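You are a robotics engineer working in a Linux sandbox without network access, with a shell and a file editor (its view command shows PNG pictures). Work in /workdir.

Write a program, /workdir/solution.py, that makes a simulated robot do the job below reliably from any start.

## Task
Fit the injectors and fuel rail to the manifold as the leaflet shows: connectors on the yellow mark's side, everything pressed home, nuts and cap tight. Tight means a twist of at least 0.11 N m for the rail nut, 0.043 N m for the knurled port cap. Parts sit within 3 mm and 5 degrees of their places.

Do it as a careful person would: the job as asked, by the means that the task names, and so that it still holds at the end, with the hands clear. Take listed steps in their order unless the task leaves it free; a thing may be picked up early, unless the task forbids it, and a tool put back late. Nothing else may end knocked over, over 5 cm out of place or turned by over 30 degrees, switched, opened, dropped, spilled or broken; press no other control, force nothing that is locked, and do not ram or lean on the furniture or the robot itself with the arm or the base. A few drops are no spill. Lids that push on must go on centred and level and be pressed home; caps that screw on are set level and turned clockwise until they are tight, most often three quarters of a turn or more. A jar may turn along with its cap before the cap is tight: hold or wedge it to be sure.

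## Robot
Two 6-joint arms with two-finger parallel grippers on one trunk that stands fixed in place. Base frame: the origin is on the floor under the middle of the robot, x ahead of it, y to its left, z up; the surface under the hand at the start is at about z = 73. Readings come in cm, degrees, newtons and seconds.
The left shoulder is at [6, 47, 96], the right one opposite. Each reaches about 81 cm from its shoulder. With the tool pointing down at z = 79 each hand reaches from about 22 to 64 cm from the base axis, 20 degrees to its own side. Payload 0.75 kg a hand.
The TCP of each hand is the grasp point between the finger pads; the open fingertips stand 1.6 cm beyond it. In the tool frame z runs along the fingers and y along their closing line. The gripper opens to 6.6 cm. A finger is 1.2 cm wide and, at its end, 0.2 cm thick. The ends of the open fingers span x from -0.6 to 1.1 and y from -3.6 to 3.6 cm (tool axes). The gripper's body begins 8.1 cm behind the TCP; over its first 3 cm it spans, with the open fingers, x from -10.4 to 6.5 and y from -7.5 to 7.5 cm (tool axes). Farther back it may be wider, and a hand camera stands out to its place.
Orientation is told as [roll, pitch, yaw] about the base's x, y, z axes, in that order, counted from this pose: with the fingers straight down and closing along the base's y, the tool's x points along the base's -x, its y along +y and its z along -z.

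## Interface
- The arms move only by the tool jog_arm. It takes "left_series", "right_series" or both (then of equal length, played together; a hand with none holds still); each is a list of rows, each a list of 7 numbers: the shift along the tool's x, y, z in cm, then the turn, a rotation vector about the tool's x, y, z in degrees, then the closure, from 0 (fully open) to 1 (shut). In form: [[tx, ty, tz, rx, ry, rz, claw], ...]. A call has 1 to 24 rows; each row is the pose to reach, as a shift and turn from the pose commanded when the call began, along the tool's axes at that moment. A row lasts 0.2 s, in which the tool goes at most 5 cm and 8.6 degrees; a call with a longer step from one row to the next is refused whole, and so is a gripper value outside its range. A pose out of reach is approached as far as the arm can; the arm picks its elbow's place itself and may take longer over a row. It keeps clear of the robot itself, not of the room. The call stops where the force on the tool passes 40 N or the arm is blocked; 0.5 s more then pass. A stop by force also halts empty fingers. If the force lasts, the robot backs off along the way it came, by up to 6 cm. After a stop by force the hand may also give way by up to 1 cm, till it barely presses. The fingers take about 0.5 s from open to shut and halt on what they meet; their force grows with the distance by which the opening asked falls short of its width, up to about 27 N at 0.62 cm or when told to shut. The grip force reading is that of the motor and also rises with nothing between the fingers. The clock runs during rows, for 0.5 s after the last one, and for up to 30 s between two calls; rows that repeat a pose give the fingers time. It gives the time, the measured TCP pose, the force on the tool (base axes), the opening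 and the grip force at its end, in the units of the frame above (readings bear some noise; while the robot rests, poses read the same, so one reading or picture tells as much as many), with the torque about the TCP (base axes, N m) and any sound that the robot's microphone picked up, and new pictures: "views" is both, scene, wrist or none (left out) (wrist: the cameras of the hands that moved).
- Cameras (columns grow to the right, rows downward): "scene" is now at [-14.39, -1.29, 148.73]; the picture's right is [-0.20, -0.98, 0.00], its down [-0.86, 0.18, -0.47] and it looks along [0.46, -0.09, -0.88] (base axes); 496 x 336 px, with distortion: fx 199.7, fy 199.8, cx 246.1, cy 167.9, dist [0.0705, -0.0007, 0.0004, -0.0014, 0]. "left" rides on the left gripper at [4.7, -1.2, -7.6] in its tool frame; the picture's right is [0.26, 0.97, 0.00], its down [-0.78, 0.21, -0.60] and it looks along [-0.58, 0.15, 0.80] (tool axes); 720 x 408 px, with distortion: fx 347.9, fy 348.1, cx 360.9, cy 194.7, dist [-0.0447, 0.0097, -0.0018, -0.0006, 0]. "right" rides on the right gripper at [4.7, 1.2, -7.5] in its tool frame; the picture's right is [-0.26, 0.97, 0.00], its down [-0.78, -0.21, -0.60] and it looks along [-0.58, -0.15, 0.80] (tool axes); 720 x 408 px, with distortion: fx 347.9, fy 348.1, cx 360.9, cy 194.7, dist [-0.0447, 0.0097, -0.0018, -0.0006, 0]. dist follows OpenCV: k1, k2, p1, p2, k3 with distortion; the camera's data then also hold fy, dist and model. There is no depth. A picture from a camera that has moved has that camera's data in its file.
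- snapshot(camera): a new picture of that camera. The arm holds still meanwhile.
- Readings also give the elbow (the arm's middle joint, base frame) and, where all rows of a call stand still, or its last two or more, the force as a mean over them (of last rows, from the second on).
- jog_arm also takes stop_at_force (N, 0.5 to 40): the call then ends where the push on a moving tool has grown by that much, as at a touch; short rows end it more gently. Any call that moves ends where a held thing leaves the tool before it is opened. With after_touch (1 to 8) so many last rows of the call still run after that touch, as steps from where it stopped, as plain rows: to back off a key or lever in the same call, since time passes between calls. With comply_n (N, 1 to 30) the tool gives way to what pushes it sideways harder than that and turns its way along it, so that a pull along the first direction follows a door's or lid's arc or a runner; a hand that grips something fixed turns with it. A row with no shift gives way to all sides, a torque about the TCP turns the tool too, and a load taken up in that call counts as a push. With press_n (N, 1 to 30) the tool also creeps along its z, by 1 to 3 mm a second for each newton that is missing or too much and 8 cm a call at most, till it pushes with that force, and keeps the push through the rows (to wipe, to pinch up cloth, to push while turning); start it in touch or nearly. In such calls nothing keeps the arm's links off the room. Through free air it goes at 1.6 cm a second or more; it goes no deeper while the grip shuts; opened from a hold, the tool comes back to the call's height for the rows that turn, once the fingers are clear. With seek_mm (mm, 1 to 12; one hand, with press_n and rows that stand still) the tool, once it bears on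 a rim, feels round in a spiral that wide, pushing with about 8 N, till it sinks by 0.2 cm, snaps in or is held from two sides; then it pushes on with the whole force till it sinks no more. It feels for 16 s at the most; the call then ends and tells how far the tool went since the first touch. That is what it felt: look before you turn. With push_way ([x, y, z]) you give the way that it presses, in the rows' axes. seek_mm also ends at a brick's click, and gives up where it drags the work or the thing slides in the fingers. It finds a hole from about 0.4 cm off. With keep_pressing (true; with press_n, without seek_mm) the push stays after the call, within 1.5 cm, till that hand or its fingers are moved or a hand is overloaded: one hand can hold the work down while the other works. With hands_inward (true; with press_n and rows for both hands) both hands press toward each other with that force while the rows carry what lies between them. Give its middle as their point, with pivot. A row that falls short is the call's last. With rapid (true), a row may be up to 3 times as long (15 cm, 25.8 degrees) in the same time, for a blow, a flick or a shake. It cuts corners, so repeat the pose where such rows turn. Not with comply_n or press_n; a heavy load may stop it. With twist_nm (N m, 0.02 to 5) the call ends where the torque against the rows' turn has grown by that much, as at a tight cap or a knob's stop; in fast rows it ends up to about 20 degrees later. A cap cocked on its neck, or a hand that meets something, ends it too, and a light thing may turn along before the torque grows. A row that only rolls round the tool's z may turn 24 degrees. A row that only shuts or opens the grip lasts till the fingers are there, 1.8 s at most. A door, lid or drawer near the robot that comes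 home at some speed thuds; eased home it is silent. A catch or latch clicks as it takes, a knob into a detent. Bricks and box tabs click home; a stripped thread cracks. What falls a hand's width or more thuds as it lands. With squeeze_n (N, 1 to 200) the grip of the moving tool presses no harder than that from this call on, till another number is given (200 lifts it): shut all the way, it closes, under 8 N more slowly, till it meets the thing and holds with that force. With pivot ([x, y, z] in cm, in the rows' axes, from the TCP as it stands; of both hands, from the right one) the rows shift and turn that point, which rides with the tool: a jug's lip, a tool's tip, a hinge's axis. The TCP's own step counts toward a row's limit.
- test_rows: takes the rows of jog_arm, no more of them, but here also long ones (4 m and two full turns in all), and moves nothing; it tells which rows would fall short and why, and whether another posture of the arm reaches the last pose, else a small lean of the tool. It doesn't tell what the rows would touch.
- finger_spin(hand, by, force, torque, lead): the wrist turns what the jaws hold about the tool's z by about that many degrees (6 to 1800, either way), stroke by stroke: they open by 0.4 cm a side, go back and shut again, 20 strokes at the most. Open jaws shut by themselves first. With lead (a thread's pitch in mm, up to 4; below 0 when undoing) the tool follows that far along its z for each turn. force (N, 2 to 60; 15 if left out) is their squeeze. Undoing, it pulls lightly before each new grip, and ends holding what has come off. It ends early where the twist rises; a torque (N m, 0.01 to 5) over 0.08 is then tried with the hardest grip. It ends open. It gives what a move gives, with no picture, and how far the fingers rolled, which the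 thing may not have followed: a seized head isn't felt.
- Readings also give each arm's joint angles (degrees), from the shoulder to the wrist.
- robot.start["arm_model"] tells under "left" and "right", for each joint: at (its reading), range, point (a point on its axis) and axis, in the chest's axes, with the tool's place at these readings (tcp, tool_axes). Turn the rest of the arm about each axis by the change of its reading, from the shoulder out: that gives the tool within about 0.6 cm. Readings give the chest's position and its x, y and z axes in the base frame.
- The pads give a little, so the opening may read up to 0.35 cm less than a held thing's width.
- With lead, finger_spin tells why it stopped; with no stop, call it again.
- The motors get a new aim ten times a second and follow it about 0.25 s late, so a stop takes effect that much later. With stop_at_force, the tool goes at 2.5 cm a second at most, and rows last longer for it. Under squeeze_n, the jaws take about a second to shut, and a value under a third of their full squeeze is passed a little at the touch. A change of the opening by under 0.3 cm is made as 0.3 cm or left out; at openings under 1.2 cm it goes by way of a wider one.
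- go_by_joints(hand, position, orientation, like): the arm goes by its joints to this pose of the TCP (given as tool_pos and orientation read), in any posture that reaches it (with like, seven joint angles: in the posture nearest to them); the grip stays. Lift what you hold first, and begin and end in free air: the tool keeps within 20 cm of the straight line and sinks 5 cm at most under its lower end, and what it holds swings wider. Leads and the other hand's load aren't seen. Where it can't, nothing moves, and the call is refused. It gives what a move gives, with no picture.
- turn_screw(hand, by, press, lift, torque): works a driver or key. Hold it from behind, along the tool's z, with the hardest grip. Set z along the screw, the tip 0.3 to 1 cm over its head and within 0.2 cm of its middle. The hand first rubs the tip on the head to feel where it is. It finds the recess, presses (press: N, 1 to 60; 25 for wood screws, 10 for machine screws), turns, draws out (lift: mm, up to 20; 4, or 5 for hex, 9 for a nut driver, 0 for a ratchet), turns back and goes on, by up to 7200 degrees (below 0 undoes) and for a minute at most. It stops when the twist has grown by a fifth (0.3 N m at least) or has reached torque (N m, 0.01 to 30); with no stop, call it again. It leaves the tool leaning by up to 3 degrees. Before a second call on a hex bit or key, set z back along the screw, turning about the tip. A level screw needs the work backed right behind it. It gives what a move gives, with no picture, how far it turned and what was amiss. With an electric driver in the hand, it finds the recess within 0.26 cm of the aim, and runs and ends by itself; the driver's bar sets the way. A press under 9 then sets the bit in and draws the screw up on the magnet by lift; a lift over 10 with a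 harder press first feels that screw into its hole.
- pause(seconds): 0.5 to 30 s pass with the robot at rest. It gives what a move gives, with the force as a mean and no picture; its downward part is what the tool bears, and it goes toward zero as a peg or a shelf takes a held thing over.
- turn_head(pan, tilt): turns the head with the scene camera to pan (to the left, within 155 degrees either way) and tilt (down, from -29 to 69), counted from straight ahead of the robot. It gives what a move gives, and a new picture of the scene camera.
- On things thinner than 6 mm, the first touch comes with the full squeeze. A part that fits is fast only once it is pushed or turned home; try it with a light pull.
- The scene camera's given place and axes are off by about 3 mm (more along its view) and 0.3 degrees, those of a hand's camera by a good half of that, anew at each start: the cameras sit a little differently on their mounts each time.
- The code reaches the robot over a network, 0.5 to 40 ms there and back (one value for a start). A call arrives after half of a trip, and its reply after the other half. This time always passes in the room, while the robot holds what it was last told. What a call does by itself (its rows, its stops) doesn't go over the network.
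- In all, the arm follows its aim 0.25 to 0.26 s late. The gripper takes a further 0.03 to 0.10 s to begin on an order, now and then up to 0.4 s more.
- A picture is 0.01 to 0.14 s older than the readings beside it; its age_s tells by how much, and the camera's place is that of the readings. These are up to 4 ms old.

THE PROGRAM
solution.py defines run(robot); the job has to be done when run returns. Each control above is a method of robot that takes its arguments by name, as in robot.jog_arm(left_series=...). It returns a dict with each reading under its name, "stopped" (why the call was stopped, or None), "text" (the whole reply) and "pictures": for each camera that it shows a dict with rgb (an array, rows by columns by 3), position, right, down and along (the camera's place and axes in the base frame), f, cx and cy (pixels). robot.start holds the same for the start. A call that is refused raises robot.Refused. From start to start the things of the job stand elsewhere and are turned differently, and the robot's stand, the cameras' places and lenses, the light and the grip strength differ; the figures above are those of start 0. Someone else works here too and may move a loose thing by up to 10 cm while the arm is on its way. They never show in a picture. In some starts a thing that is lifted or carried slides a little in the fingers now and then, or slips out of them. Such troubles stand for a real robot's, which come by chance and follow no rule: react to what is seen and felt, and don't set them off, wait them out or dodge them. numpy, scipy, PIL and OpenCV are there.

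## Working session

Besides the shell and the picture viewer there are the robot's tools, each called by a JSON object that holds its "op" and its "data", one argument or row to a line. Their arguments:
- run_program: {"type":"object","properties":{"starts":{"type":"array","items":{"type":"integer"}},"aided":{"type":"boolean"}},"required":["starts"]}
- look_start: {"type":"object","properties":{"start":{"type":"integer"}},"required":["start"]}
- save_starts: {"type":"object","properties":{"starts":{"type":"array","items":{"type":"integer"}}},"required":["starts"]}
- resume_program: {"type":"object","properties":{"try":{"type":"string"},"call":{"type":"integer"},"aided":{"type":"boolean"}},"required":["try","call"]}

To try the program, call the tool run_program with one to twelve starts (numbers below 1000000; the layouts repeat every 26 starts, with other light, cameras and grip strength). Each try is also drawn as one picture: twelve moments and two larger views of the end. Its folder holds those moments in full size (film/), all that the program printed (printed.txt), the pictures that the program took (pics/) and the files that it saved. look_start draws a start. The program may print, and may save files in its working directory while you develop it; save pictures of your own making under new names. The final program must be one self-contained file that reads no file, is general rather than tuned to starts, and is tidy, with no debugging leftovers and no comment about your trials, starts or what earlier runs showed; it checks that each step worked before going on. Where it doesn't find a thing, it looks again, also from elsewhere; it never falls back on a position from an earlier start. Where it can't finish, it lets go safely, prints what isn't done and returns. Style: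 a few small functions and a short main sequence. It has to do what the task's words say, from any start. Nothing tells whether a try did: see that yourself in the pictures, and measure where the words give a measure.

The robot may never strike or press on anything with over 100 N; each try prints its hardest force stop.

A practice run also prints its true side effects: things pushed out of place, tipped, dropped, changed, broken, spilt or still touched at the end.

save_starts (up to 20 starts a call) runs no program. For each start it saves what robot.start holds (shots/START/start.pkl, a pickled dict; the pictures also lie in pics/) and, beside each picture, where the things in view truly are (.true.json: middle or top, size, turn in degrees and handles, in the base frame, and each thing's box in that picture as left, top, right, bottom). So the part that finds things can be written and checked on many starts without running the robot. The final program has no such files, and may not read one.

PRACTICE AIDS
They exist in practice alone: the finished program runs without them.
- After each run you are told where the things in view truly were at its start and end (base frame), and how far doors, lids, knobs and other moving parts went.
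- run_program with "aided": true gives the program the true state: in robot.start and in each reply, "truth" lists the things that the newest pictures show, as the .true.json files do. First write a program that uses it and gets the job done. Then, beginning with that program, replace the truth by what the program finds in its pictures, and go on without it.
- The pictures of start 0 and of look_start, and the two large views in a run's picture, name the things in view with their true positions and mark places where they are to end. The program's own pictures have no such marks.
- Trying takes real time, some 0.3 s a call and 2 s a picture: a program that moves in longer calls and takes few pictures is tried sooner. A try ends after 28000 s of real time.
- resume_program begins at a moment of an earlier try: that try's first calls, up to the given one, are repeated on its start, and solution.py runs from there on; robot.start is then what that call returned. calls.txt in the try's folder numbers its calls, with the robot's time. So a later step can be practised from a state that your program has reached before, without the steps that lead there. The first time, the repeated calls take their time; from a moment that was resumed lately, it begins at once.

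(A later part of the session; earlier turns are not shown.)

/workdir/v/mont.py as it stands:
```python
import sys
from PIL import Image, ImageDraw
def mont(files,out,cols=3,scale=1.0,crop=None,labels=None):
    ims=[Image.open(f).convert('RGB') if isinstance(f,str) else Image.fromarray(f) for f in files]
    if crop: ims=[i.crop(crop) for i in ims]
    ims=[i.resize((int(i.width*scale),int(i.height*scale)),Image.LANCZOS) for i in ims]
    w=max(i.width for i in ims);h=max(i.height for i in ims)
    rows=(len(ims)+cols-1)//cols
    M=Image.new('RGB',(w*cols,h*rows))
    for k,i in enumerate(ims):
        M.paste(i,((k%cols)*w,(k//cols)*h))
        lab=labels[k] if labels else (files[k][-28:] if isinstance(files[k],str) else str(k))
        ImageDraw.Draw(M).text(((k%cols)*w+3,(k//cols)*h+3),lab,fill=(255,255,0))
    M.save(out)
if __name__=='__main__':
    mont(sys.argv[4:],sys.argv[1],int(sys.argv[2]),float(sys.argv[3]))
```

View /workdir/v/a.png

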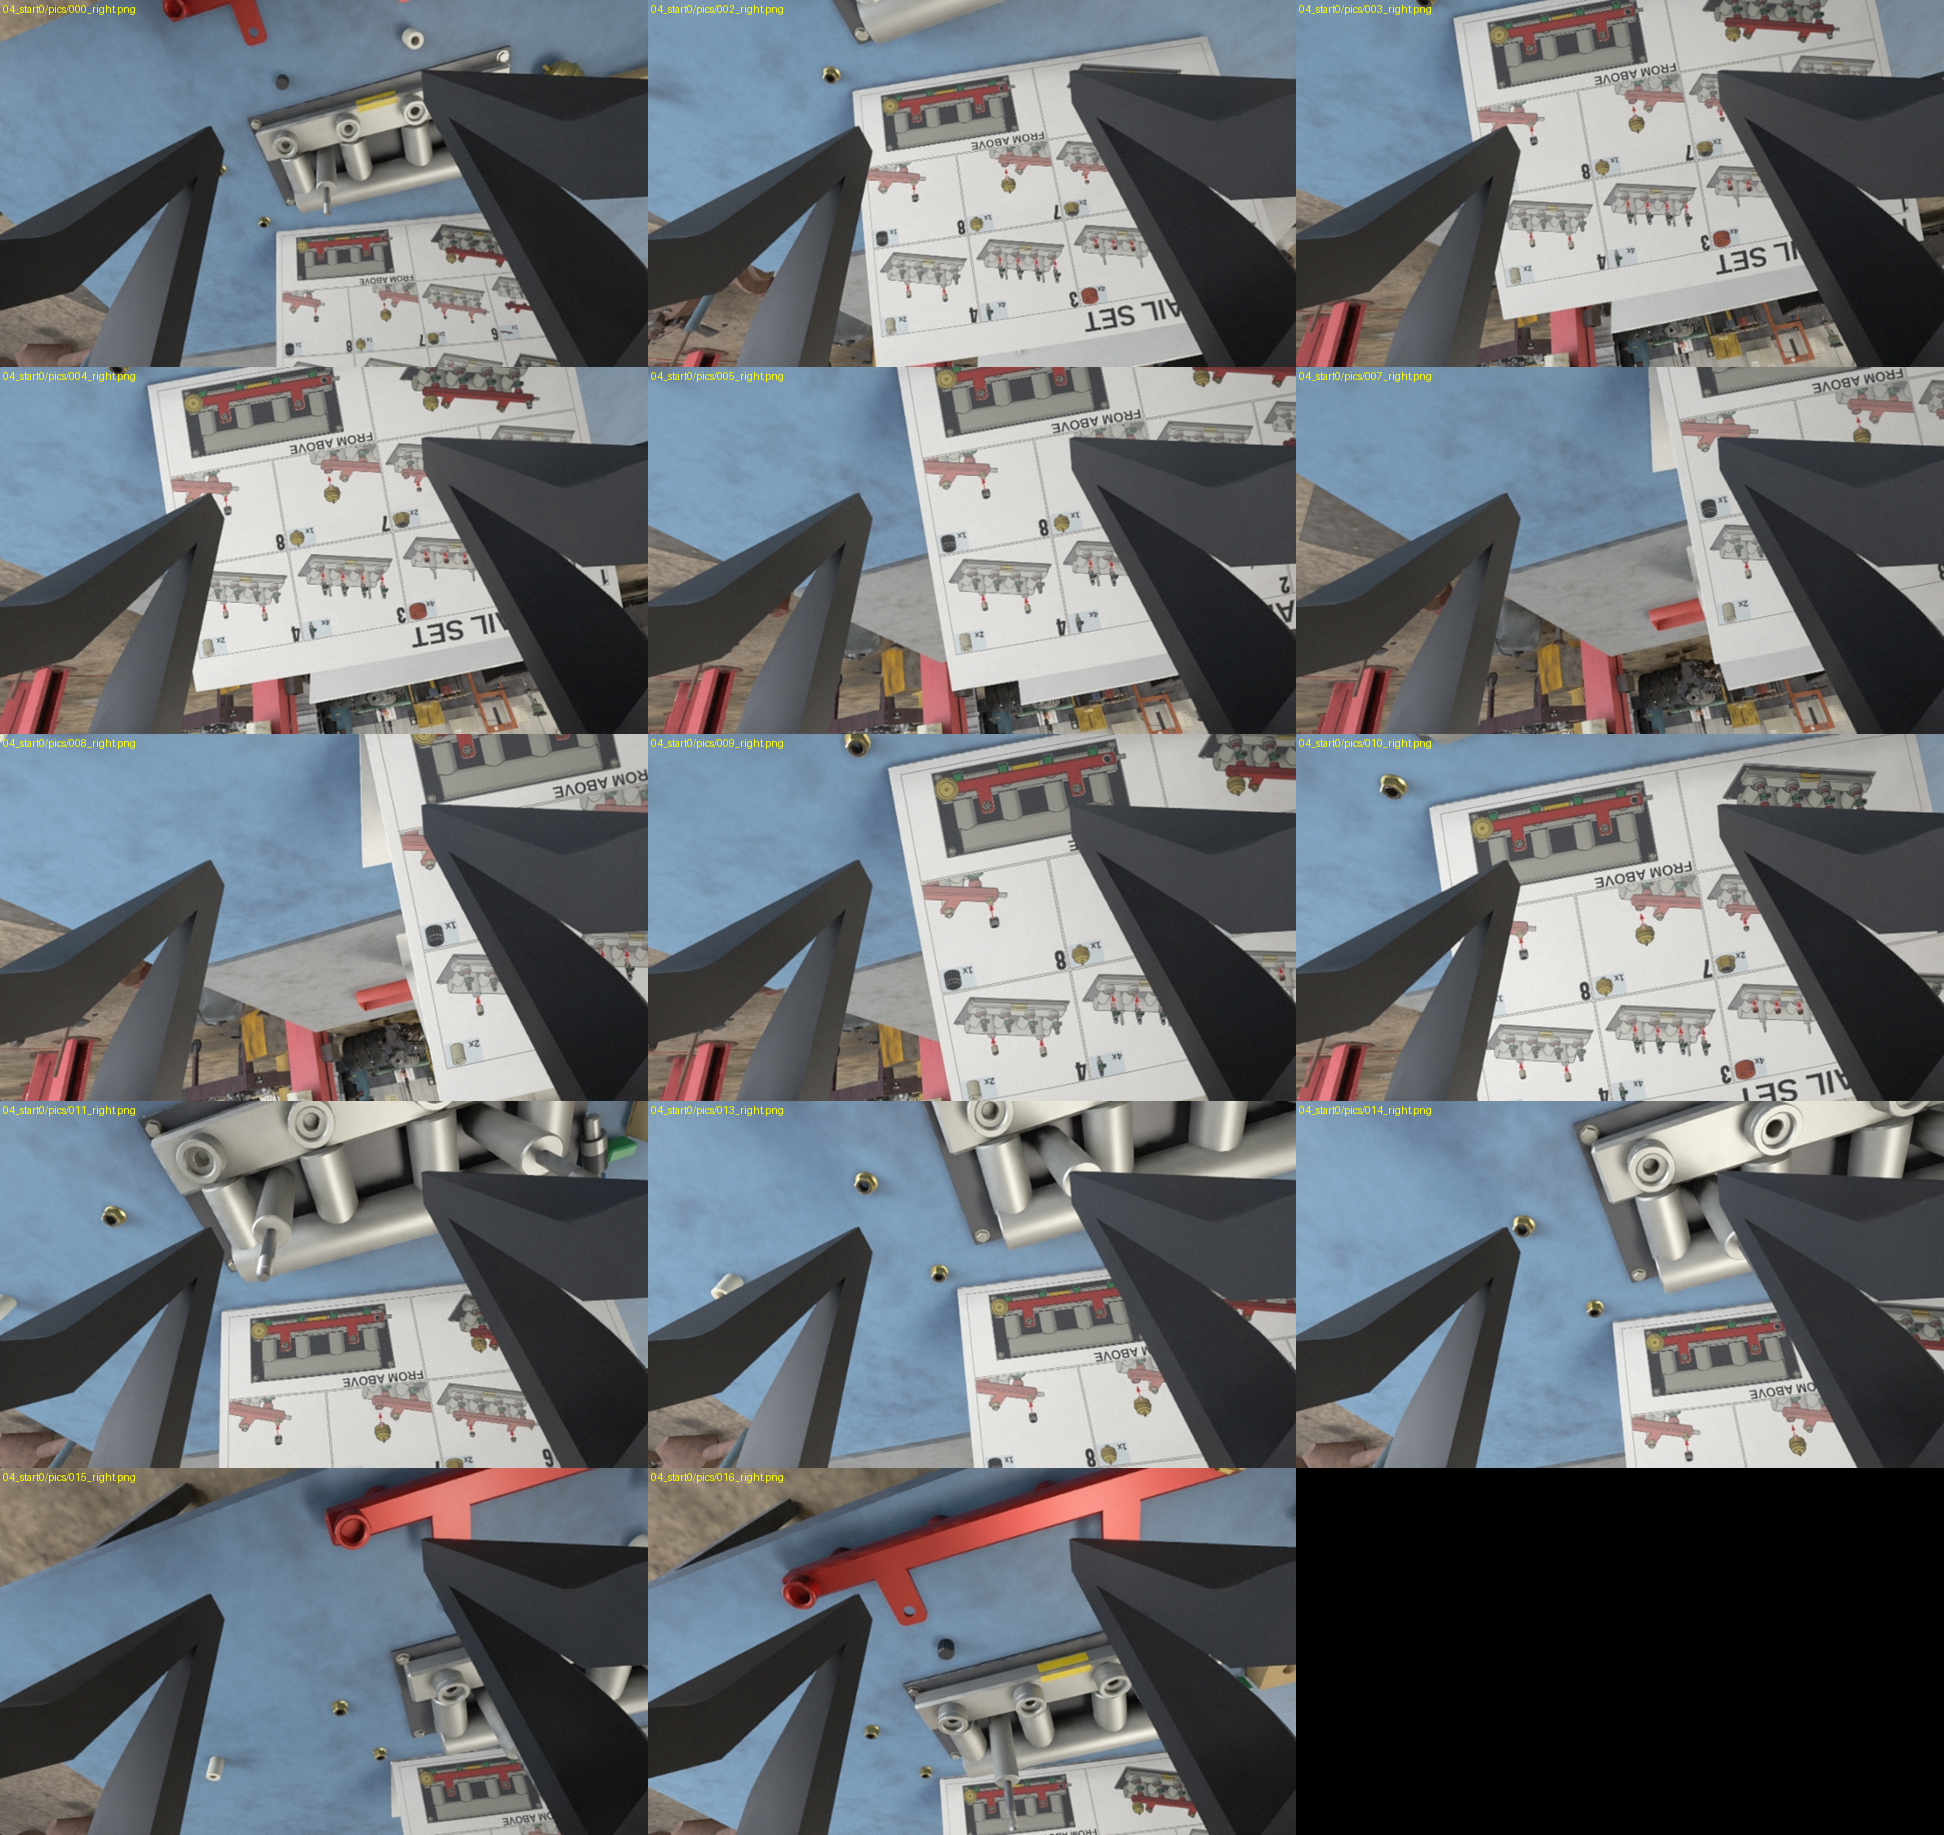

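View /workdir/runs/004_start0/film.png

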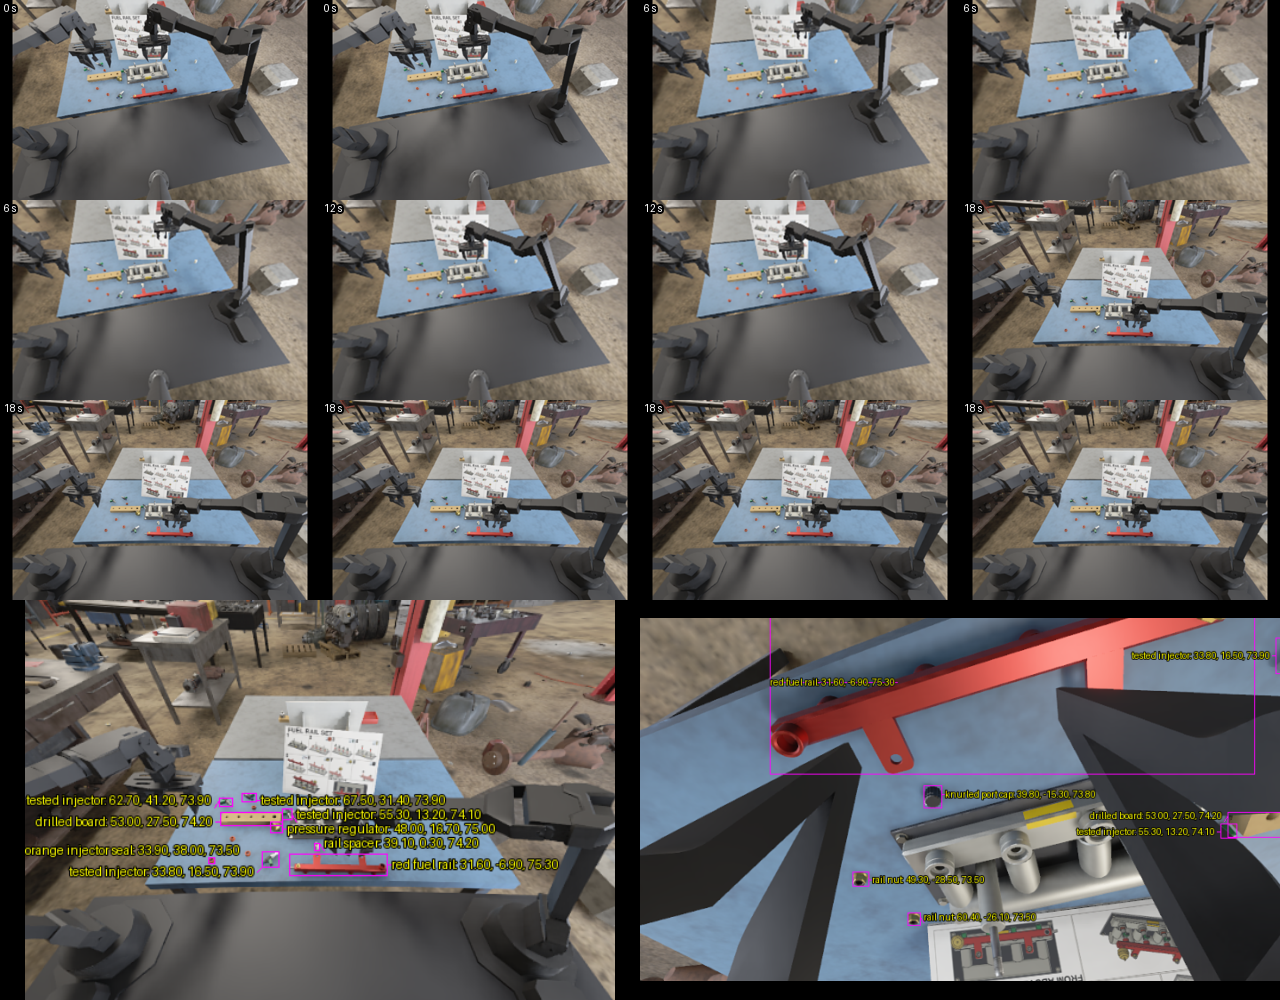

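```bash
cd /workdir; python3 -c "
from PIL import Image
a=Image.open('runs/004_start0/pics/010_right.png').rotate(180).resize((1800,1020),Image.LANCZOS);a.save('v/a.png')
"
cat > dev/kin.py <<'E'
import numpy as np, pickle
from scipy.spatial.transform import Rotation as Rot
d=pickle.load(open('shots/0/start.pkl','rb'))
for side in ['left','right']:
    m=d['arm_model'][side]
    at=np.array(m['at']);P=np.array(m['point']);A=np.array(m['axis'])
    def fk(q):
        R=np.eye(3);t=np.zeros(3);pts=[];axs=[]
        for i in range(7):
            pts.append(R@P[i]+t);axs.append(R@A[i])
            if i==2: continue
            Ri=Rot.from_rotvec(A[i]/np.linalg.norm(A[i])*np.radians(q[i]-at[i])).as_matrix()
            t=R@(P[i]-Ri@P[i])+t;R=R@Ri
        return R@np.array(m['tcp'])+t,R@np.array(m['tool_axes']).T,np.array(pts),np.array(axs)
    np.set_printoptions(precision=3,suppress=True)
    for x in fk(np.zeros(7)): print(x)
E
python3 dev/kin.py
```

```text
[11.947 46.997 79.982]
[[ 1.     0.001 -0.001]
 [-0.001  1.     0.   ]
 [ 0.001 -0.     1.   ]]
[[ 6.    47.    -4.81 ]
 [ 6.    47.    -0.   ]
 [ 6.    47.    -0.   ]
 [11.958 47.003 30.003]
 [11.962 46.999 49.993]
 [11.955 46.995 60.   ]
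 [11.954 47.003 70.481]]
[[ 0.  0. -1.]
 [ 0.  1.  0.]
 [ 0.  0.  0.]
 [ 0.  1. -0.]
 [ 0.  0. -1.]
 [ 0.  1.  0.]
 [ 0. -0. -1.]]
[ 11.94  -47.002  79.968]
[[ 1.    -0.001 -0.001]
 [ 0.001  1.     0.   ]
 [ 0.001 -0.     1.   ]]
[[  6.    -47.     -4.8  ]
 [  6.    -47.      0.   ]
 [  6.    -47.      0.   ]
 [ 11.955 -47.     29.999]
 [ 11.951 -47.004  49.999]
 [ 11.955 -47.002  59.996]
 [ 11.95  -46.997  70.467]]
[[ 0.  0.  1.]
 [-0.  1.  0.]
 [ 0.  0.  0.]
 [-0.  1. -0.]
 [-0. -0.  1.]
 [ 0.  1.  0.]
 [ 0.  0.  1.]]
```

View /workdir/v/a.png

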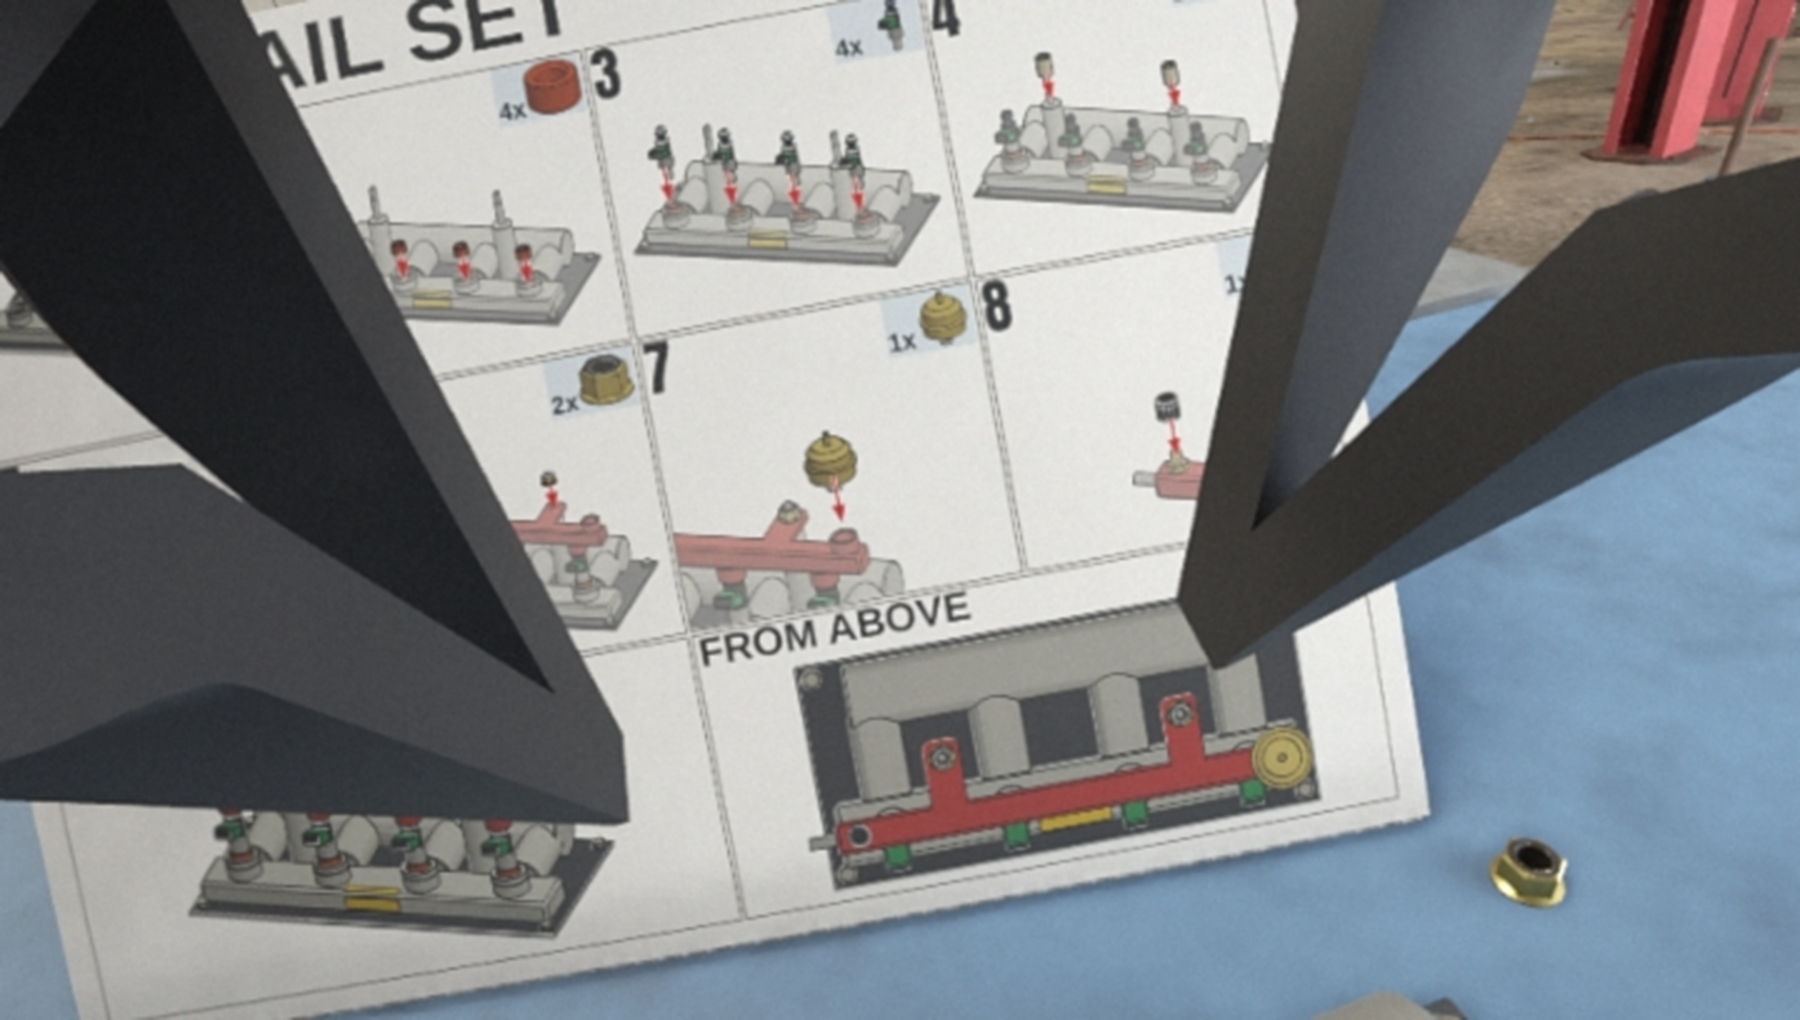

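```bash
cd /workdir; cat > dev/base0.py <<'E'
import numpy as np, cv2, pickle, json
from scipy.spatial.transform import Rotation as Rot
np.set_printoptions(precision=2,suppress=True,linewidth=160)
R0=np.diag([-1.0,1.0,-1.0])
def rot(rpy): return Rot.from_euler('xyz',rpy,degrees=True).as_matrix()@R0
def rpy(R): return Rot.from_matrix(R@R0).as_euler('xyz',degrees=True)
def Rz(a): c,s=np.cos(np.radians(a)),np.sin(np.radians(a)); return np.array([[c,-s,0],[s,c,0],[0,0,1.]])
def Ry(a): c,s=np.cos(np.radians(a)),np.sin(np.radians(a)); return np.array([[c,0,s],[0,1.,0],[-s,0,c]])
def Rx(a): c,s=np.cos(np.radians(a)),np.sin(np.radians(a)); return np.array([[1.,0,0],[0,c,-s],[0,s,c]])
SG={'left':-1,'right':1}
SH={'left':np.array([6,47,96.]),'right':np.array([6,-47,96.])}
UP=np.array([5.955,0,30.]);FORE=30.;HAND=19.98
def fk(side,q):
    s=SG[side]
    A=Rz(s*q[0])@Ry(q[1]);B=A@Ry(q[2]);R=B@Rz(s*q[3])@Ry(q[4])@Rz(s*q[5])
    return SH[side]+A@UP+B[:,2]*FORE+R[:,2]*HAND,R
def ik(side,p,R,near=None):
    s=SG[side];W=np.array(p)-HAND*R[:,2]-SH[side]
    az=np.degrees(np.arctan2(W[1],W[0]));r=np.hypot(W[0],W[1]);D=np.hypot(r,W[2]);L1=np.linalg.norm(UP)
    c=(D*D-L1*L1-FORE*FORE)/(2*L1*FORE)
    if abs(c)>1: return None
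    bend=np.arccos(c);be=np.arctan2(UP[0],UP[2])
    up=np.arctan2(r,W[2])-np.arctan2(FORE*np.sin(bend),L1+FORE*np.cos(bend))
    q2=np.degrees(up-be);q3=np.degrees(bend+be)
    M=(Rz(az)@Ry(q2+q3)).T@R
    out=[]
    for k in (1,-1):
        q5=k*np.degrees(np.arccos(np.clip(M[2,2],-1,1)))
        q4=np.degrees(np.arctan2(k*M[1,2],k*M[0,2]));q6=np.degrees(np.arctan2(k*M[2,1],-k*M[2,0]))
        out.append(np.array([s*az,q2,q3,s*q4,q5,s*q6]))
    if near is None: return out[0]
    return min(out,key=lambda q:np.abs(q-near).sum())
def look(az,tilt,roll=0):
    """tool leaning outward by tilt toward azimuth az"""
    return Rz(az)@Ry(-tilt)@R0@Rz(roll)
class Arm:
    def __init__(s,robot,side):
        s.r=robot;s.side=side;s.claw=0.0
        s.read(robot.start); s.cp=s.p.copy(); s.cR=s.R.copy()
    def read(s,rep):
        s.rep=rep
        s.p=np.array(rep[s.side+'_tool_pos'],float); s.R=rot(rep[s.side+'_orientation'])
        s.F=np.array(rep[s.side+'_contact_force'],float); s.w=rep[s.side+'_grip_width']; s.q=np.delete(np.array(rep[s.side+'_joint angles'],float),2)
    def move(s,p,R=None,claw=None,step=4.0,astep=8.0,hold=0,**kw):
        R=s.cR if R is None else R
        p=np.array(p,float)
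        claw=s.claw if claw is None else claw
        q=ik(s.side,p,R,s.q)
        if q is None or q[2]<22 or abs(q[5])>172 or abs(q[3])>172 or q[4]>124 or q[1]>69:
            print('unreachable',s.side,p,q); return None
        while True:
            d=s.cR.T@(p-s.cp); rv=Rot.from_matrix(s.cR.T@R).as_rotvec(degrees=True)
            n=max(1,int(np.ceil(max(np.linalg.norm(d)/step,np.linalg.norm(rv)/astep))))
            m=min(n,24-hold)
            rows=[[*map(float,d*k/n),*map(float,rv*k/n),claw] for k in range(1,m+1)]
            if m==n: rows+=[rows[-1]]*hold
            k2=dict(kw)
            if m<n: k2.pop('views',None)
            rep=s.r.jog_arm(**{s.side+'_series':rows},**k2)
            s.cp=s.cp+s.cR@d*m/n; s.cR=s.cR@Rot.from_rotvec(rv*m/n,degrees=True).as_matrix()
            s.claw=claw
            s.read(rep)
            if m==n or rep['stopped']: return rep
E
cat > dev/t1.py <<'E'
exec(open('dev/base0.py').read())
for s in range(26):
    d=pickle.load(open(f'shots/{s}/start.pkl','rb'))
    for side in ['left','right']:
        q=np.delete(np.array(d[side+'_joint angles']),2)
        if s<2: print(q,ik(side,d[side+'_tool_pos'],rot(d[side+'_orientation'])))
    c=d['pictures']['scene'];im=c['rgb'].astype(float)
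    hsv=cv2.cvtColor(c['rgb'],cv2.COLOR_RGB2HSV)
    m=((hsv[...,0]>20)&(hsv[...,0]<32)&(hsv[...,1]>120)&(hsv[...,2]>90)).astype(np.uint8)
    n,lab,st,ce=cv2.connectedComponentsWithStats(m)
    K=np.array([[c['f'],0,c['cx']],[0,c['fy'],c['cy']],[0,0,1]])
    out=[]
    for i in range(1,n):
        u=cv2.undistortPoints(ce[i][None,None],K,np.array(c['dist']))[0,0]
        r=u[0]*np.array(c['right'])+u[1]*np.array(c['down'])+np.array(c['along'])
        P=np.array(c['position'])+r*(76-c['position'][2])/r[2]
        if 20<P[0]<70 and abs(P[1])<30 and st[i,4]>6 and st[i,2]>1.5*st[i,3]: out.append((P[:2].round(1),int(st[i,4])))
    b=[t['centre'] for t in json.load(open(f'shots/{s}/pics/000_scene.true.json'))['things'] if 'board' in t['name']]
    print(s,out,b,np.array(c['position']))
E
python3 dev/t1.py
```

```text
[50.3  6.8 81.   0.1 93.1 50.1] [50.26  6.8  81.   -0.   92.99 50.16]
[53.6 24.4 60.8  0.  95.7 53.2] [53.62 24.44 60.76 -0.02 95.66 53.31]
0 [(array([44.1, -4.7]), 21)] [[53.0, 27.5, 74.2]] [-14.39  -1.29 148.73]
[40.4  6.1 84.4  0.  90.3 40.3] [40.4   6.15 84.35  0.01 90.28 40.3 ]
[ 56.   37.4  41.1   0.  102.6  55.8] [ 56.05  37.23  41.49  -0.01 102.35  55.84]
1 [(array([43.5, -0.3]), 15)] [[53.0, 32.5, 74.2]] [-13.38   0.47 149.71]
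2 [(array([44.5, -5. ]), 34)] [[53.0, 27.5, 74.2]] [-13.33   0.46 149.78]
3 [(array([ 39.3, -14.5]), 13)] [[48.0, 17.5, 74.2]] [-12.92   0.26 150.34]
4 [] [[48.8, 26.5, 74.2]] [-13.5    1.29 149.68]
5 [(array([54.1,  0.5]), 7)] [] [-12.71   0.73 150.72]
6 [] [[48.0, 22.5, 74.2]] [-13.26  -0.15 149.86]
7 [] [[48.0, 22.5, 74.2]] [-13.62  -0.39 149.43]
8 [] [[48.0, 7.5, 74.2]] [-13.46  -0.56 149.61]
9 [] [] [-12.8    0.58 150.55]
10 [(array([44.5, -5.2]), 13)] [[53.0, 27.5, 74.2]] [-12.39  -0.82 151.31]
11 [(array([ 38.9, -14.8]), 42)] [[48.0, 17.5, 74.2]] [-13.75  -1.41 149.43]
12 [] [[48.0, 7.5, 74.2]] [-13.12  -1.62 150.29]
13 [] [[48.0, 7.5, 74.2]] [-14.2   -0.51 148.81]
14 [(array([39.1,  5.7]), 10)] [[48.0, 37.5, 74.2]] [-13.13  -0.71 150.06]
15 [] [[63.0, 32.5, 74.2]] [-12.49   1.03 151.16]
16 [] [[48.0, 27.5, 74.2]] [-13.4   -1.53 149.87]
17 [(array([33.7, -0.6]), 14)] [[43.0, 32.5, 74.2]] [-13.43   1.61 149.85]
18 [(array([45. , -0.2]), 17)] [[53.0, 32.5, 74.2]] [-12.93   0.15 150.32]
19 [(array([44. , -9.3]), 20)] [[53.0, 22.5, 74.2]] [-14.12   0.74 148.91]
20 [(array([ 39.5, -14.6]), 15)] [[48.0, 17.5, 74.2]] [-14.71  -1.94 148.6 ]
21 [(array([43.7, -9.3]), 18)] [[53.0, 22.5, 74.2]] [-14.06   1.52 149.1 ]
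22 [(array([39.1, -4.8]), 28)] [[49.6, 28.2, 74.2]] [-13.09  -0.87 150.16]
23 [(array([44.2,  0.8]), 8)] [[53.0, 32.5, 74.2]] [-13.4    0.06 149.68]
24 [] [[48.0, 7.5, 74.2]] [-13.39  -0.12 149.69]
25 [(array([49. , -9.2]), 19)] [[58.0, 22.5, 74.2]] [-12.57   0.56 150.94]
```

```bash
cd /workdir; cat dev/base0.py > solution.py; cat >> solution.py <<'E'
def run(robot):
    L=Arm(robot,'left');Rr=Arm(robot,'right')
    log=[]
    b=[t for t in robot.start['truth'] if 'board' in t['name']] if isinstance(robot.start['truth'],list) else None
    print(type(robot.start['truth']))
    M=np.array([36,0,0.])
    def shot(a,p,R,claw=None):
        rep=a.move(p,R,claw=claw,views='wrist')
        if rep is None: return
        print(len(log),a.side,np.array(p),'->',a.p,rpy(a.R).round(1),a.q,rep['stopped']); rep['side']=a.side; rep['cmd']=(a.cp.copy(),a.cR.copy()); log.append(rep); return rep
    def aim(a,target,dist,az,tilt,roll):
        R=look(az,tilt,roll)
        # put target on the ray through the upper middle of the picture
        cam=np.array([4.7,1.2*SG[a.side],-7.5]); ray=np.array([-0.3,-0.08*SG[a.side],0.95])
        p=np.array(target)-R@(cam+ray*dist)
        return shot(a,p,R)
    for a,o in ((Rr,L),(L,Rr)):
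        s=SG[a.side]
        o.move([25,38*s,105],rot([0,0,0]))
        a.move([34,-12*s,102],rot([0,0,0]))
        for d,az,tilt,roll,dy in [(30,0,0,0,0),(24,0,0,0,-4),(24,30,15,0,-4),(24,0,25,0,0),(24,45,30,0,0),(24,80,30,0,0),(24,45,30,60,0),(24,45,30,120,0),(24,45,30,170,0),(22,45,45,170,0),(24,45,10,170,-5),(24,45,20,90,-5),(24,45,20,0,-5),(24,45,20,-60,-5),(24,45,20,-120,-5),(24,45,20,-170,-5),(22,20,40,-170,-5),(24,45,20,-90,-5),(20,0,0,0,-8)]:
            aim(a,M+[2,dy*s,79],d,az*s,tilt,roll*s)
        a.move([30,-20*s,104],rot([0,0,0]))
        # leaflet
        for y,z in ((-2,100),(-8,96),(-8,88)):
            shot(a,[53,y*s-0,z],look(20*s,35,0))
        a.move([30,-20*s,104],rot([0,0,0]))
        if a is Rr:
            for az,tilt,roll,d in [(0,0,0,26),(60,35,0,22),(0,30,0,20),(60,20,100,22),(60,20,170,22),(60,20,90,22),(0,0,0,22)]:
                aim(a,[23.5,-8,76],d,az,tilt,roll)
        else:
            for az,tilt,roll,d in [(0,0,0,26),(0,-20,0,20),(-30,0,0,20),(0,20,0,20)]:
                aim(a,[43,32.5,75],d,az,tilt,roll)
            for tg in ([28.5,33.7,74],[35.6,23.1,75],[48.8,51.8,74]):
                for az in (0,-60,50):
                    aim(a,tg,15,az,0,0)
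    pickle.dump(log,open('log.pkl','wb'))
E
```

```text
(no output)
```

{"op": "run_program", "data": {
  "starts": [17],
  "aided": true
}}

```text
start 17: the program ran to its end; ended at 129 s after 67 calls; force stops 0; side effects: none; picture: runs/005_start17/film.png
truly, at the start (base frame, cm): orange injector seal middle [53.6, 12.5, 73.5], turned -17.0 degrees; orange injector seal middle [24.9, 50.3, 73.5], turned 141.0 degrees; orange injector seal middle [32.4, 23.7, 73.5], turned 93.0 degrees; orange injector seal middle [37.0, 44.5, 73.5], turned -155.0 degrees; rail spacer middle [55.0, -11.7, 74.2], turned -96.0 degrees; rail spacer middle [40.2, -24.7, 74.2], turned 26.0 degrees; red fuel rail middle [23.5, -3.8, 75.3], turned 87.0 degrees; tested injector middle [57.4, 27.2, 73.9], turned -103.0 degrees; tested injector middle [48.8, 51.8, 73.9], turned 123.0 degrees; tested injector middle [28.5, 33.7, 73.9], turned 62.0 degrees; tested injector middle [32.5, -3.1, 74.2], turned 162.0 degrees; rail nut middle [42.4, -33.7, 73.5], turned -7.0 degrees; rail nut middle [35.1, -37.6, 73.5], turned -28.0 degrees; pressure regulator middle [35.6, 23.1, 75.1], turned 4.0 degrees; knurled port cap middle [39.7, -18.1, 73.8], turned 140.0 degrees; drilled board middle [43.0, 32.5, 74.2], turned -90.0 degrees
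truly, at the end (base frame, cm): orange injector seal middle [53.6, 12.5, 73.5], turned -17.0 degrees; orange injector seal middle [24.9, 50.3, 73.5], turned 141.0 degrees; orange injector seal middle [32.4, 23.7, 73.5], turned 93.0 degrees; orange injector seal middle [37.0, 44.5, 73.5], turned -155.0 degrees; rail spacer middle [55.0, -11.7, 74.2], turned -96.0 degrees; rail spacer middle [40.2, -24.7, 74.2], turned 26.0 degrees; red fuel rail middle [23.5, -3.8, 75.3], turned 87.0 degrees; tested injector middle [57.4, 27.2, 73.9], turned -103.0 degrees; tested injector middle [48.8, 51.8, 73.9], turned 123.0 degrees; tested injector middle [28.5, 33.7, 73.9], turned 62.0 degrees; tested injector middle [32.5, -3.1, 74.2], turned 162.0 degrees; rail nut middle [42.4, -33.7, 73.5], turned -7.0 degrees; rail nut middle [35.1, -37.6, 73.5], turned -28.0 degrees; pressure regulator middle [35.6, 23.1, 75.1], turned 4.0 degrees; knurled port cap middle [39.7, -18.1, 73.8], turned 140.0 degrees; drilled board middle [43.0, 32.5, 74.2], turned -90.0 degrees
1.6] None
37 left [34.33 11.22 92.74] -> [36.74  8.29 96.29] [  10.     3.4 -120.6] [ 54.4  22.8  77.6  -7.5  71.9 -64.7] None
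38 left [36.5  10.07 93.59] -> [38.65  6.44 97.01] [  2.1  10.5 179.2] [  53.9   28.1   67.7   -7.3   76.2 -126. ] None
39 left [36.66  7.96 94.18] -> [38.4   4.45 97.02] [ -6.7   8.4 128.9] [  55.4   31.5   62.    -7.5   78.6 -174.3] None
40 left [31.48  8.31 90.41] -> [33.44  6.74 93.06] [ -9.   32.  148.2] [  65.7   16.4  100.   -35.4   46.9 -122.7] None
41 left [35.59 10.95 93.13] -> [38.05  7.65 96.79] [   7.3    8.5 -151. ] [ 53.7  25.   73.1  -7.8  73.6 -96.2] None
42 left [36.7  7.6 90.5] -> [38.27  4.78 93.49] [ 14.7   3.2 -14.8] [ 56.   52.3  31.7  -9.4 107.9  38.8] None
43 left [ 53   2 100] -> [ 40.55   7.97 107.04] [ 12.7  -6.2 -22.6] [ 53.8  47.4  13.6 -16.2 119.4  24. ] None
44 left [53  8 96] -> [ 39.29  14.81 104.85] [ 13.6  -4.9 -22.5] [ 50.1  22.3  62.6 -14.4  97.1  26.7] None
45 left [53  8 88] -> [36.2  17.79 98.33] [ 13.3  -5.1 -22.6] [ 50.7  13.9  87.6 -14.3  80.7  31.3] None
46 left [39.9  31.62 92.2 ] -> [ 37.89  32.7  103.98] [16.4 10.3 -7.4] [ 30.4   8.2  85.7 -11.3 101.8  20.7] None
47 left [45.71 32.1  86.25] -> [42.71 34.45 97.66] [18.7 28.8 -0.9] [ 22.7  29.5  69.9  -8.1 113.6  15.8] None
48 left [41.67 32.8  86.5 ] -> [39.27 35.49 98.29] [  9.   17.7 -37.1] [ 26.   10.1  94.2 -12.2  91.4 -11.2] None
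49 left [37.85 32.1  85.36] -> [35.12 35.71 97.86] [ 16.2  -8.6 -12.9] [ 32.7  -8.6 117.5 -19.4  69.8  27.5] None
50 left [28.7  33.7  80.75] -> [26.   39.58 95.72] [16.2  9.6 -7.6] [ 30.8 -13.9 127.2 -11.3  82.   24.9] None
51 left [28.6  33.53 80.75] -> [25.82 39.6  95.7 ] [ -0.5  19.  -68.7] [ 31.  -13.9 127.4 -11.2  82.2 -34.7] None
52 left [28.63 33.85 80.75] -> [25.79 39.82 95.78] [18.3 -5.5 39.7] [ 30.4 -14.1 127.5 -11.2  82.4  74. ] None
53 left [35.8  23.1  81.75] -> [30.98 28.83 92.63] [16.6  9.8 -6.9] [ 41.4   7.6 109.1  -8.4  80.9  35.6] None
54 left [35.7  22.93 81.75] -> [30.91 28.61 92.52] [ -0.6  19.2 -68.5] [ 41.6   7.9 108.9  -8.2  80.9 -24.2] None
55 left [35.73 23.25 81.75] -> [30.98 28.72 92.53] [18.5 -5.9 39.8] [ 41.5   7.9 108.9  -8.3  80.9  84.8] None
56 left [49.   51.8  80.75] -> [48.38 54.06 97.14] [15.8 10.1 -7.4] [ -1.6  19.6  82.3 -17.2  85.8  -8. ] None
57 left [48.9  51.63 80.75] -> [48.52 54.07 97.11] [ -1.2  18.7 -68.9] [ -1.6  20.   81.7 -17.2  86.1 -68. ] None
58 left [48.93 51.95 80.75] -> [48.61 54.27 97.23] [18.1 -5.  39.7] [ -1.8  20.1  81.3 -17.2  86.3  41. ] None
```

```bash
cd /workdir; head -42 runs/005_start17/printed.txt | cut -c1-170; python3 -c "
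import pickle,sys
sys.path.insert(0,'v')
from mont import mont
log=pickle.load(open('runs/005_start17/log.pkl','rb'))
ims=[r['pictures'][r['side']]['rgb'] for r in log]
mont(ims[:20],'v/a.png',4,0.68)
mont(ims[20:40],'v/b.png',4,0.68,labels=[str(i) for i in range(20,40)])
mont(ims[40:],'v/c.png',4,0.68,labels=[str(i) for i in range(40,60)])
for r in log:
  t=[l for l in r['text'].split('\n') if not l.startswith(('left_','right_','chest','head','clock','truth')) and 'joints allow' not in l]
  if t: print(log.index(r) if 0 else '',t)
" | cut -c1-250 | head -30
```

```text
<class 'list'>
unreachable right [ 33.7   1.2 100. ] [ 60.11  53.34  15.46   0.   111.2   60.11]
0 right [35.5  -3.28 94.3 ] -> [35.24 -3.48 94.51] [0.  0.  0.2] [56.1 36.2 58.   0.  85.9 55.9] None
1 right [32.12 -6.56 93.13] -> [32.12 -6.49 92.54] [ -0.4 -14.2  29.7] [60.3 19.9 90.2 -8.8 58.2 34.5] None
2 right [29.27  0.72 91.81] -> [29.09  0.59 91.98] [  0.3 -25.2   0.1] [ 72.9  31.8  74.3 -25.9  67.9  81.3] None
3 right [30.55 -6.43 91.  ] -> [30.66 -6.36 90.58] [ -0.7 -29.6  45.3] [ 62.6  13.2 108.8 -17.9  31.   30.6] None
4 right [35.59 -9.54 91.  ] -> [35.38 -9.65 91.24] [ -0.3 -30.4  80.2] [ 44.9  14.  106.5  28.4  37.2 -54.7] None
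5 right [30.42 -4.01 91.94] -> [30.46 -4.23 92.15] [ 27.  -14.5 -18.9] [ 64.1  14.3 103.9 -17.1  34.   91.2] None
6 right [32.46 -2.99 93.19] -> [32.26 -3.13 93.4 ] [ 26.8  14.5 -71.3] [ 62.5  16.3  98.2 -14.4  37.2 146.4] None
7 right [34.37 -4.02 93.54] -> [33.83 -3.86 93.72] [  13.4   26.9 -105.6] [ 59.7  16.3  97.4 -10.7  37.6 175.2] None
8 right [32.44 -5.87 89.87] -> [33.81 -4.46 91.96] [  14.    30.1 -104.4] [ 58.9  15.7 103.3 -10.9  28.9 175. ] None
unreachable right [38.12 -5.27 94.52] [ 52.94  28.81  71.21  -1.46  70.08 178.32]
9 right [33.01 -6.45 93.62] -> [34.48 -4.24 96.55] [  8.2  -6.5 -30.9] [58.8 26.6 71.1 -6.6 74.2 90.5] None
10 right [32.13 -9.85 92.52] -> [34.49 -7.59 95.36] [-6.7 -7.2 60.3] [56.7 21.9 80.8 -6.6 69.9 -1.4] None
11 right [ 34.33 -11.22  92.74] -> [36.84 -8.61 96.64] [-10.5   1.7 119.9] [ 53.5  21.7  78.7  -6.1  70.8 -65.1] None
12 right [ 36.5  -10.07  93.59] -> [38.62 -6.71 97.04] [ -3.7   9.9 179.7] [  53.2   26.9   69.6   -5.9   74.6 -125.8] None
13 right [36.66 -7.96 94.18] -> [38.38 -4.66 97.12] [   5.1    9.2 -129.9] [  54.8   30.3   63.8   -6.    77.2 -174.1] None
14 right [31.48 -8.31 90.41] -> [33.51 -6.88 93.2 ] [   6.8   32.4 -150.5] [  65.2   15.7  100.7  -34.6   45.7 -121.7] None
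15 right [ 35.59 -10.95  93.13] -> [38.08 -8.   96.82] [ -8.3   6.9 150. ] [ 52.8  24.   74.8  -6.1  72.2 -96.3] None
16 right [36.7 -7.6 90.5] -> [38.39 -5.01 93.56] [-13.1   3.3  14. ] [ 55.2  50.4  34.9  -7.9 105.7  39.4] None
17 right [ 53  -2 100] -> [ 41.59  -7.33 106.44] [-10.9  -7.8  23.3] [ 53.   46.9  15.8 -14.7 115.2  23.9] None
18 right [53 -8 96] -> [ 40.67 -14.14 104.03] [-11.5  -7.1  23.1] [ 49.1  23.   62.8 -13.4  92.9  25.8] None
19 right [53 -8 88] -> [ 37.66 -16.81  97.07] [-11.3  -7.   23.3] [ 49.6  15.8  87.2 -13.5  76.3  30.1] None
20 right [20.4  -7.12 93.2 ] -> [ 15.14 -11.41 102.67] [-14.9  10.    6.9] [ 73.9  13.6  80.4   3.2 103.6  65.9] None
21 right [ 18.39 -15.72  85.89] -> [ 13.4  -21.85  97.7 ] [  1.1 -16.6  67.6] [ 74.2 -26.8 133.5  -1.   56.7   6.8] None
22 right [16.62 -7.6  85.31] -> [ 10.44 -14.74  95.45] [-16.  -19.1  15. ] [ 94.8   4.9 108.2 -21.2  80.9  88.5] None
23 right [ 20.09 -10.36  88.89] -> [ 14.69 -15.7   98.72] [  1.1   1.1 -31.8] [ 74.   -5.5 110.5   0.9  73.7 105.5] None
unreachable right [ 22.33 -10.48  89.27] [  67.13    5.29  119.89   -4.24   35.04 -179.82]
24 right [ 19.83 -10.56  88.78] -> [ 14.47 -15.94  98.68] [  1.3   1.1 -22.5] [ 74.1  -6.1 111.2   1.1  73.5  96.2] None
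25 right [21.6  -7.44 89.4 ] -> [ 15.66 -12.85  98.33] [-15.   10.1   6.5] [72.6 12.6 90.3  3.  95.  64.5] None
unreachable left [ 33.7  -1.2 100. ] [ 60.11  53.34  15.46  -0.   111.2   60.11]
26 left [35.5   3.28 94.3 ] -> [35.44  3.57 94.26] [ 0.5  0.1 -0.1] [55.9 36.7 57.5 -0.2 86.2 55.8] None
27 left [32.12  6.56 93.13] -> [32.28  6.59 92.35] [  0.4 -14.  -29.8] [60.  20.1 90.2 -8.7 58.1 34. ] None
28 left [29.27 -0.72 91.81] -> [29.3  -0.54 91.73] [  0.3 -25.2  -0.1] [ 72.7  32.3  73.9 -25.9  68.3  81.1] None
29 left [30.55  6.43 91.  ] -> [30.68  6.43 90.38] [  1.1 -29.3 -45.3] [ 62.6  13.5 108.7 -18.3  31.3  30.9] None
30 left [35.59  9.54 91.  ] -> [35.54  9.71 91.03] [  0.3 -29.8 -80.1] [ 44.8  14.4 106.1  27.4  37.6 -53.9] None
31 left [30.42  4.01 91.94] -> [30.45  4.29 91.92] [-26.4 -14.8  18.7] [ 64.2  14.6 103.8 -17.6  34.4  91.5] None
32 left [32.46  2.99 93.19] -> [32.48  3.17 93.14] [-26.8  14.   71.6] [ 62.4  16.8  97.9 -15.   37.5 147. ] None
33 left [34.37  4.02 93.54] -> [33.73  3.88 93.13] [-15.5  25.3 102.2] [ 60.2  16.9  97.6 -12.3  37.6 173.7] None
34 left [32.44  5.87 89.87] -> [33.67  4.37 91.75] [-16.2  28.3 100.7] [ 59.4  16.2 102.8 -12.4  29.8 173.1] None
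unreachable left [38.12  5.27 94.52] [ 52.94  28.81  71.21  -1.46  70.08 178.32]
35 left [33.01  6.45 93.62] -> [34.45  4.03 96.28] [-7.4 -7.9 29.8] [59.5 27.5 70.1 -8.  75.  90.3] None
 ['right hand out of reach, approached as far as the arm can: row 6 (row 6: joint 6 at its end (1 is at the shoulder); short by 0.1 cm and 9.0 degrees)']
 ['right hand out of reach, approached as far as the arm can: row 1 (row 1: joint 6 at its end (1 is at the shoulder); short by 1.0 cm and 3.0 degrees)']
 ['right hand out of reach, approached as far as the arm can: row 4 (row 4: the arm is stretched; short by 3.8 cm and 5.0 degrees)']
 ['left hand out of reach, approached as far as the arm can: row 5 (row 5: joint 6 at its end (1 is at the shoulder); short by 0.0 cm and 3.0 degrees)']
 ['left hand out of reach, approached as far as the arm can: row 1 (row 1: joint 6 at its end (1 is at the shoulder); short by 1.2 cm and 4.0 degrees)']
 ['left hand out of reach, approached as far as the arm can: row 3 (row 3: the arm is stretched; short by 1.9 cm and 2.0 degrees)']
```

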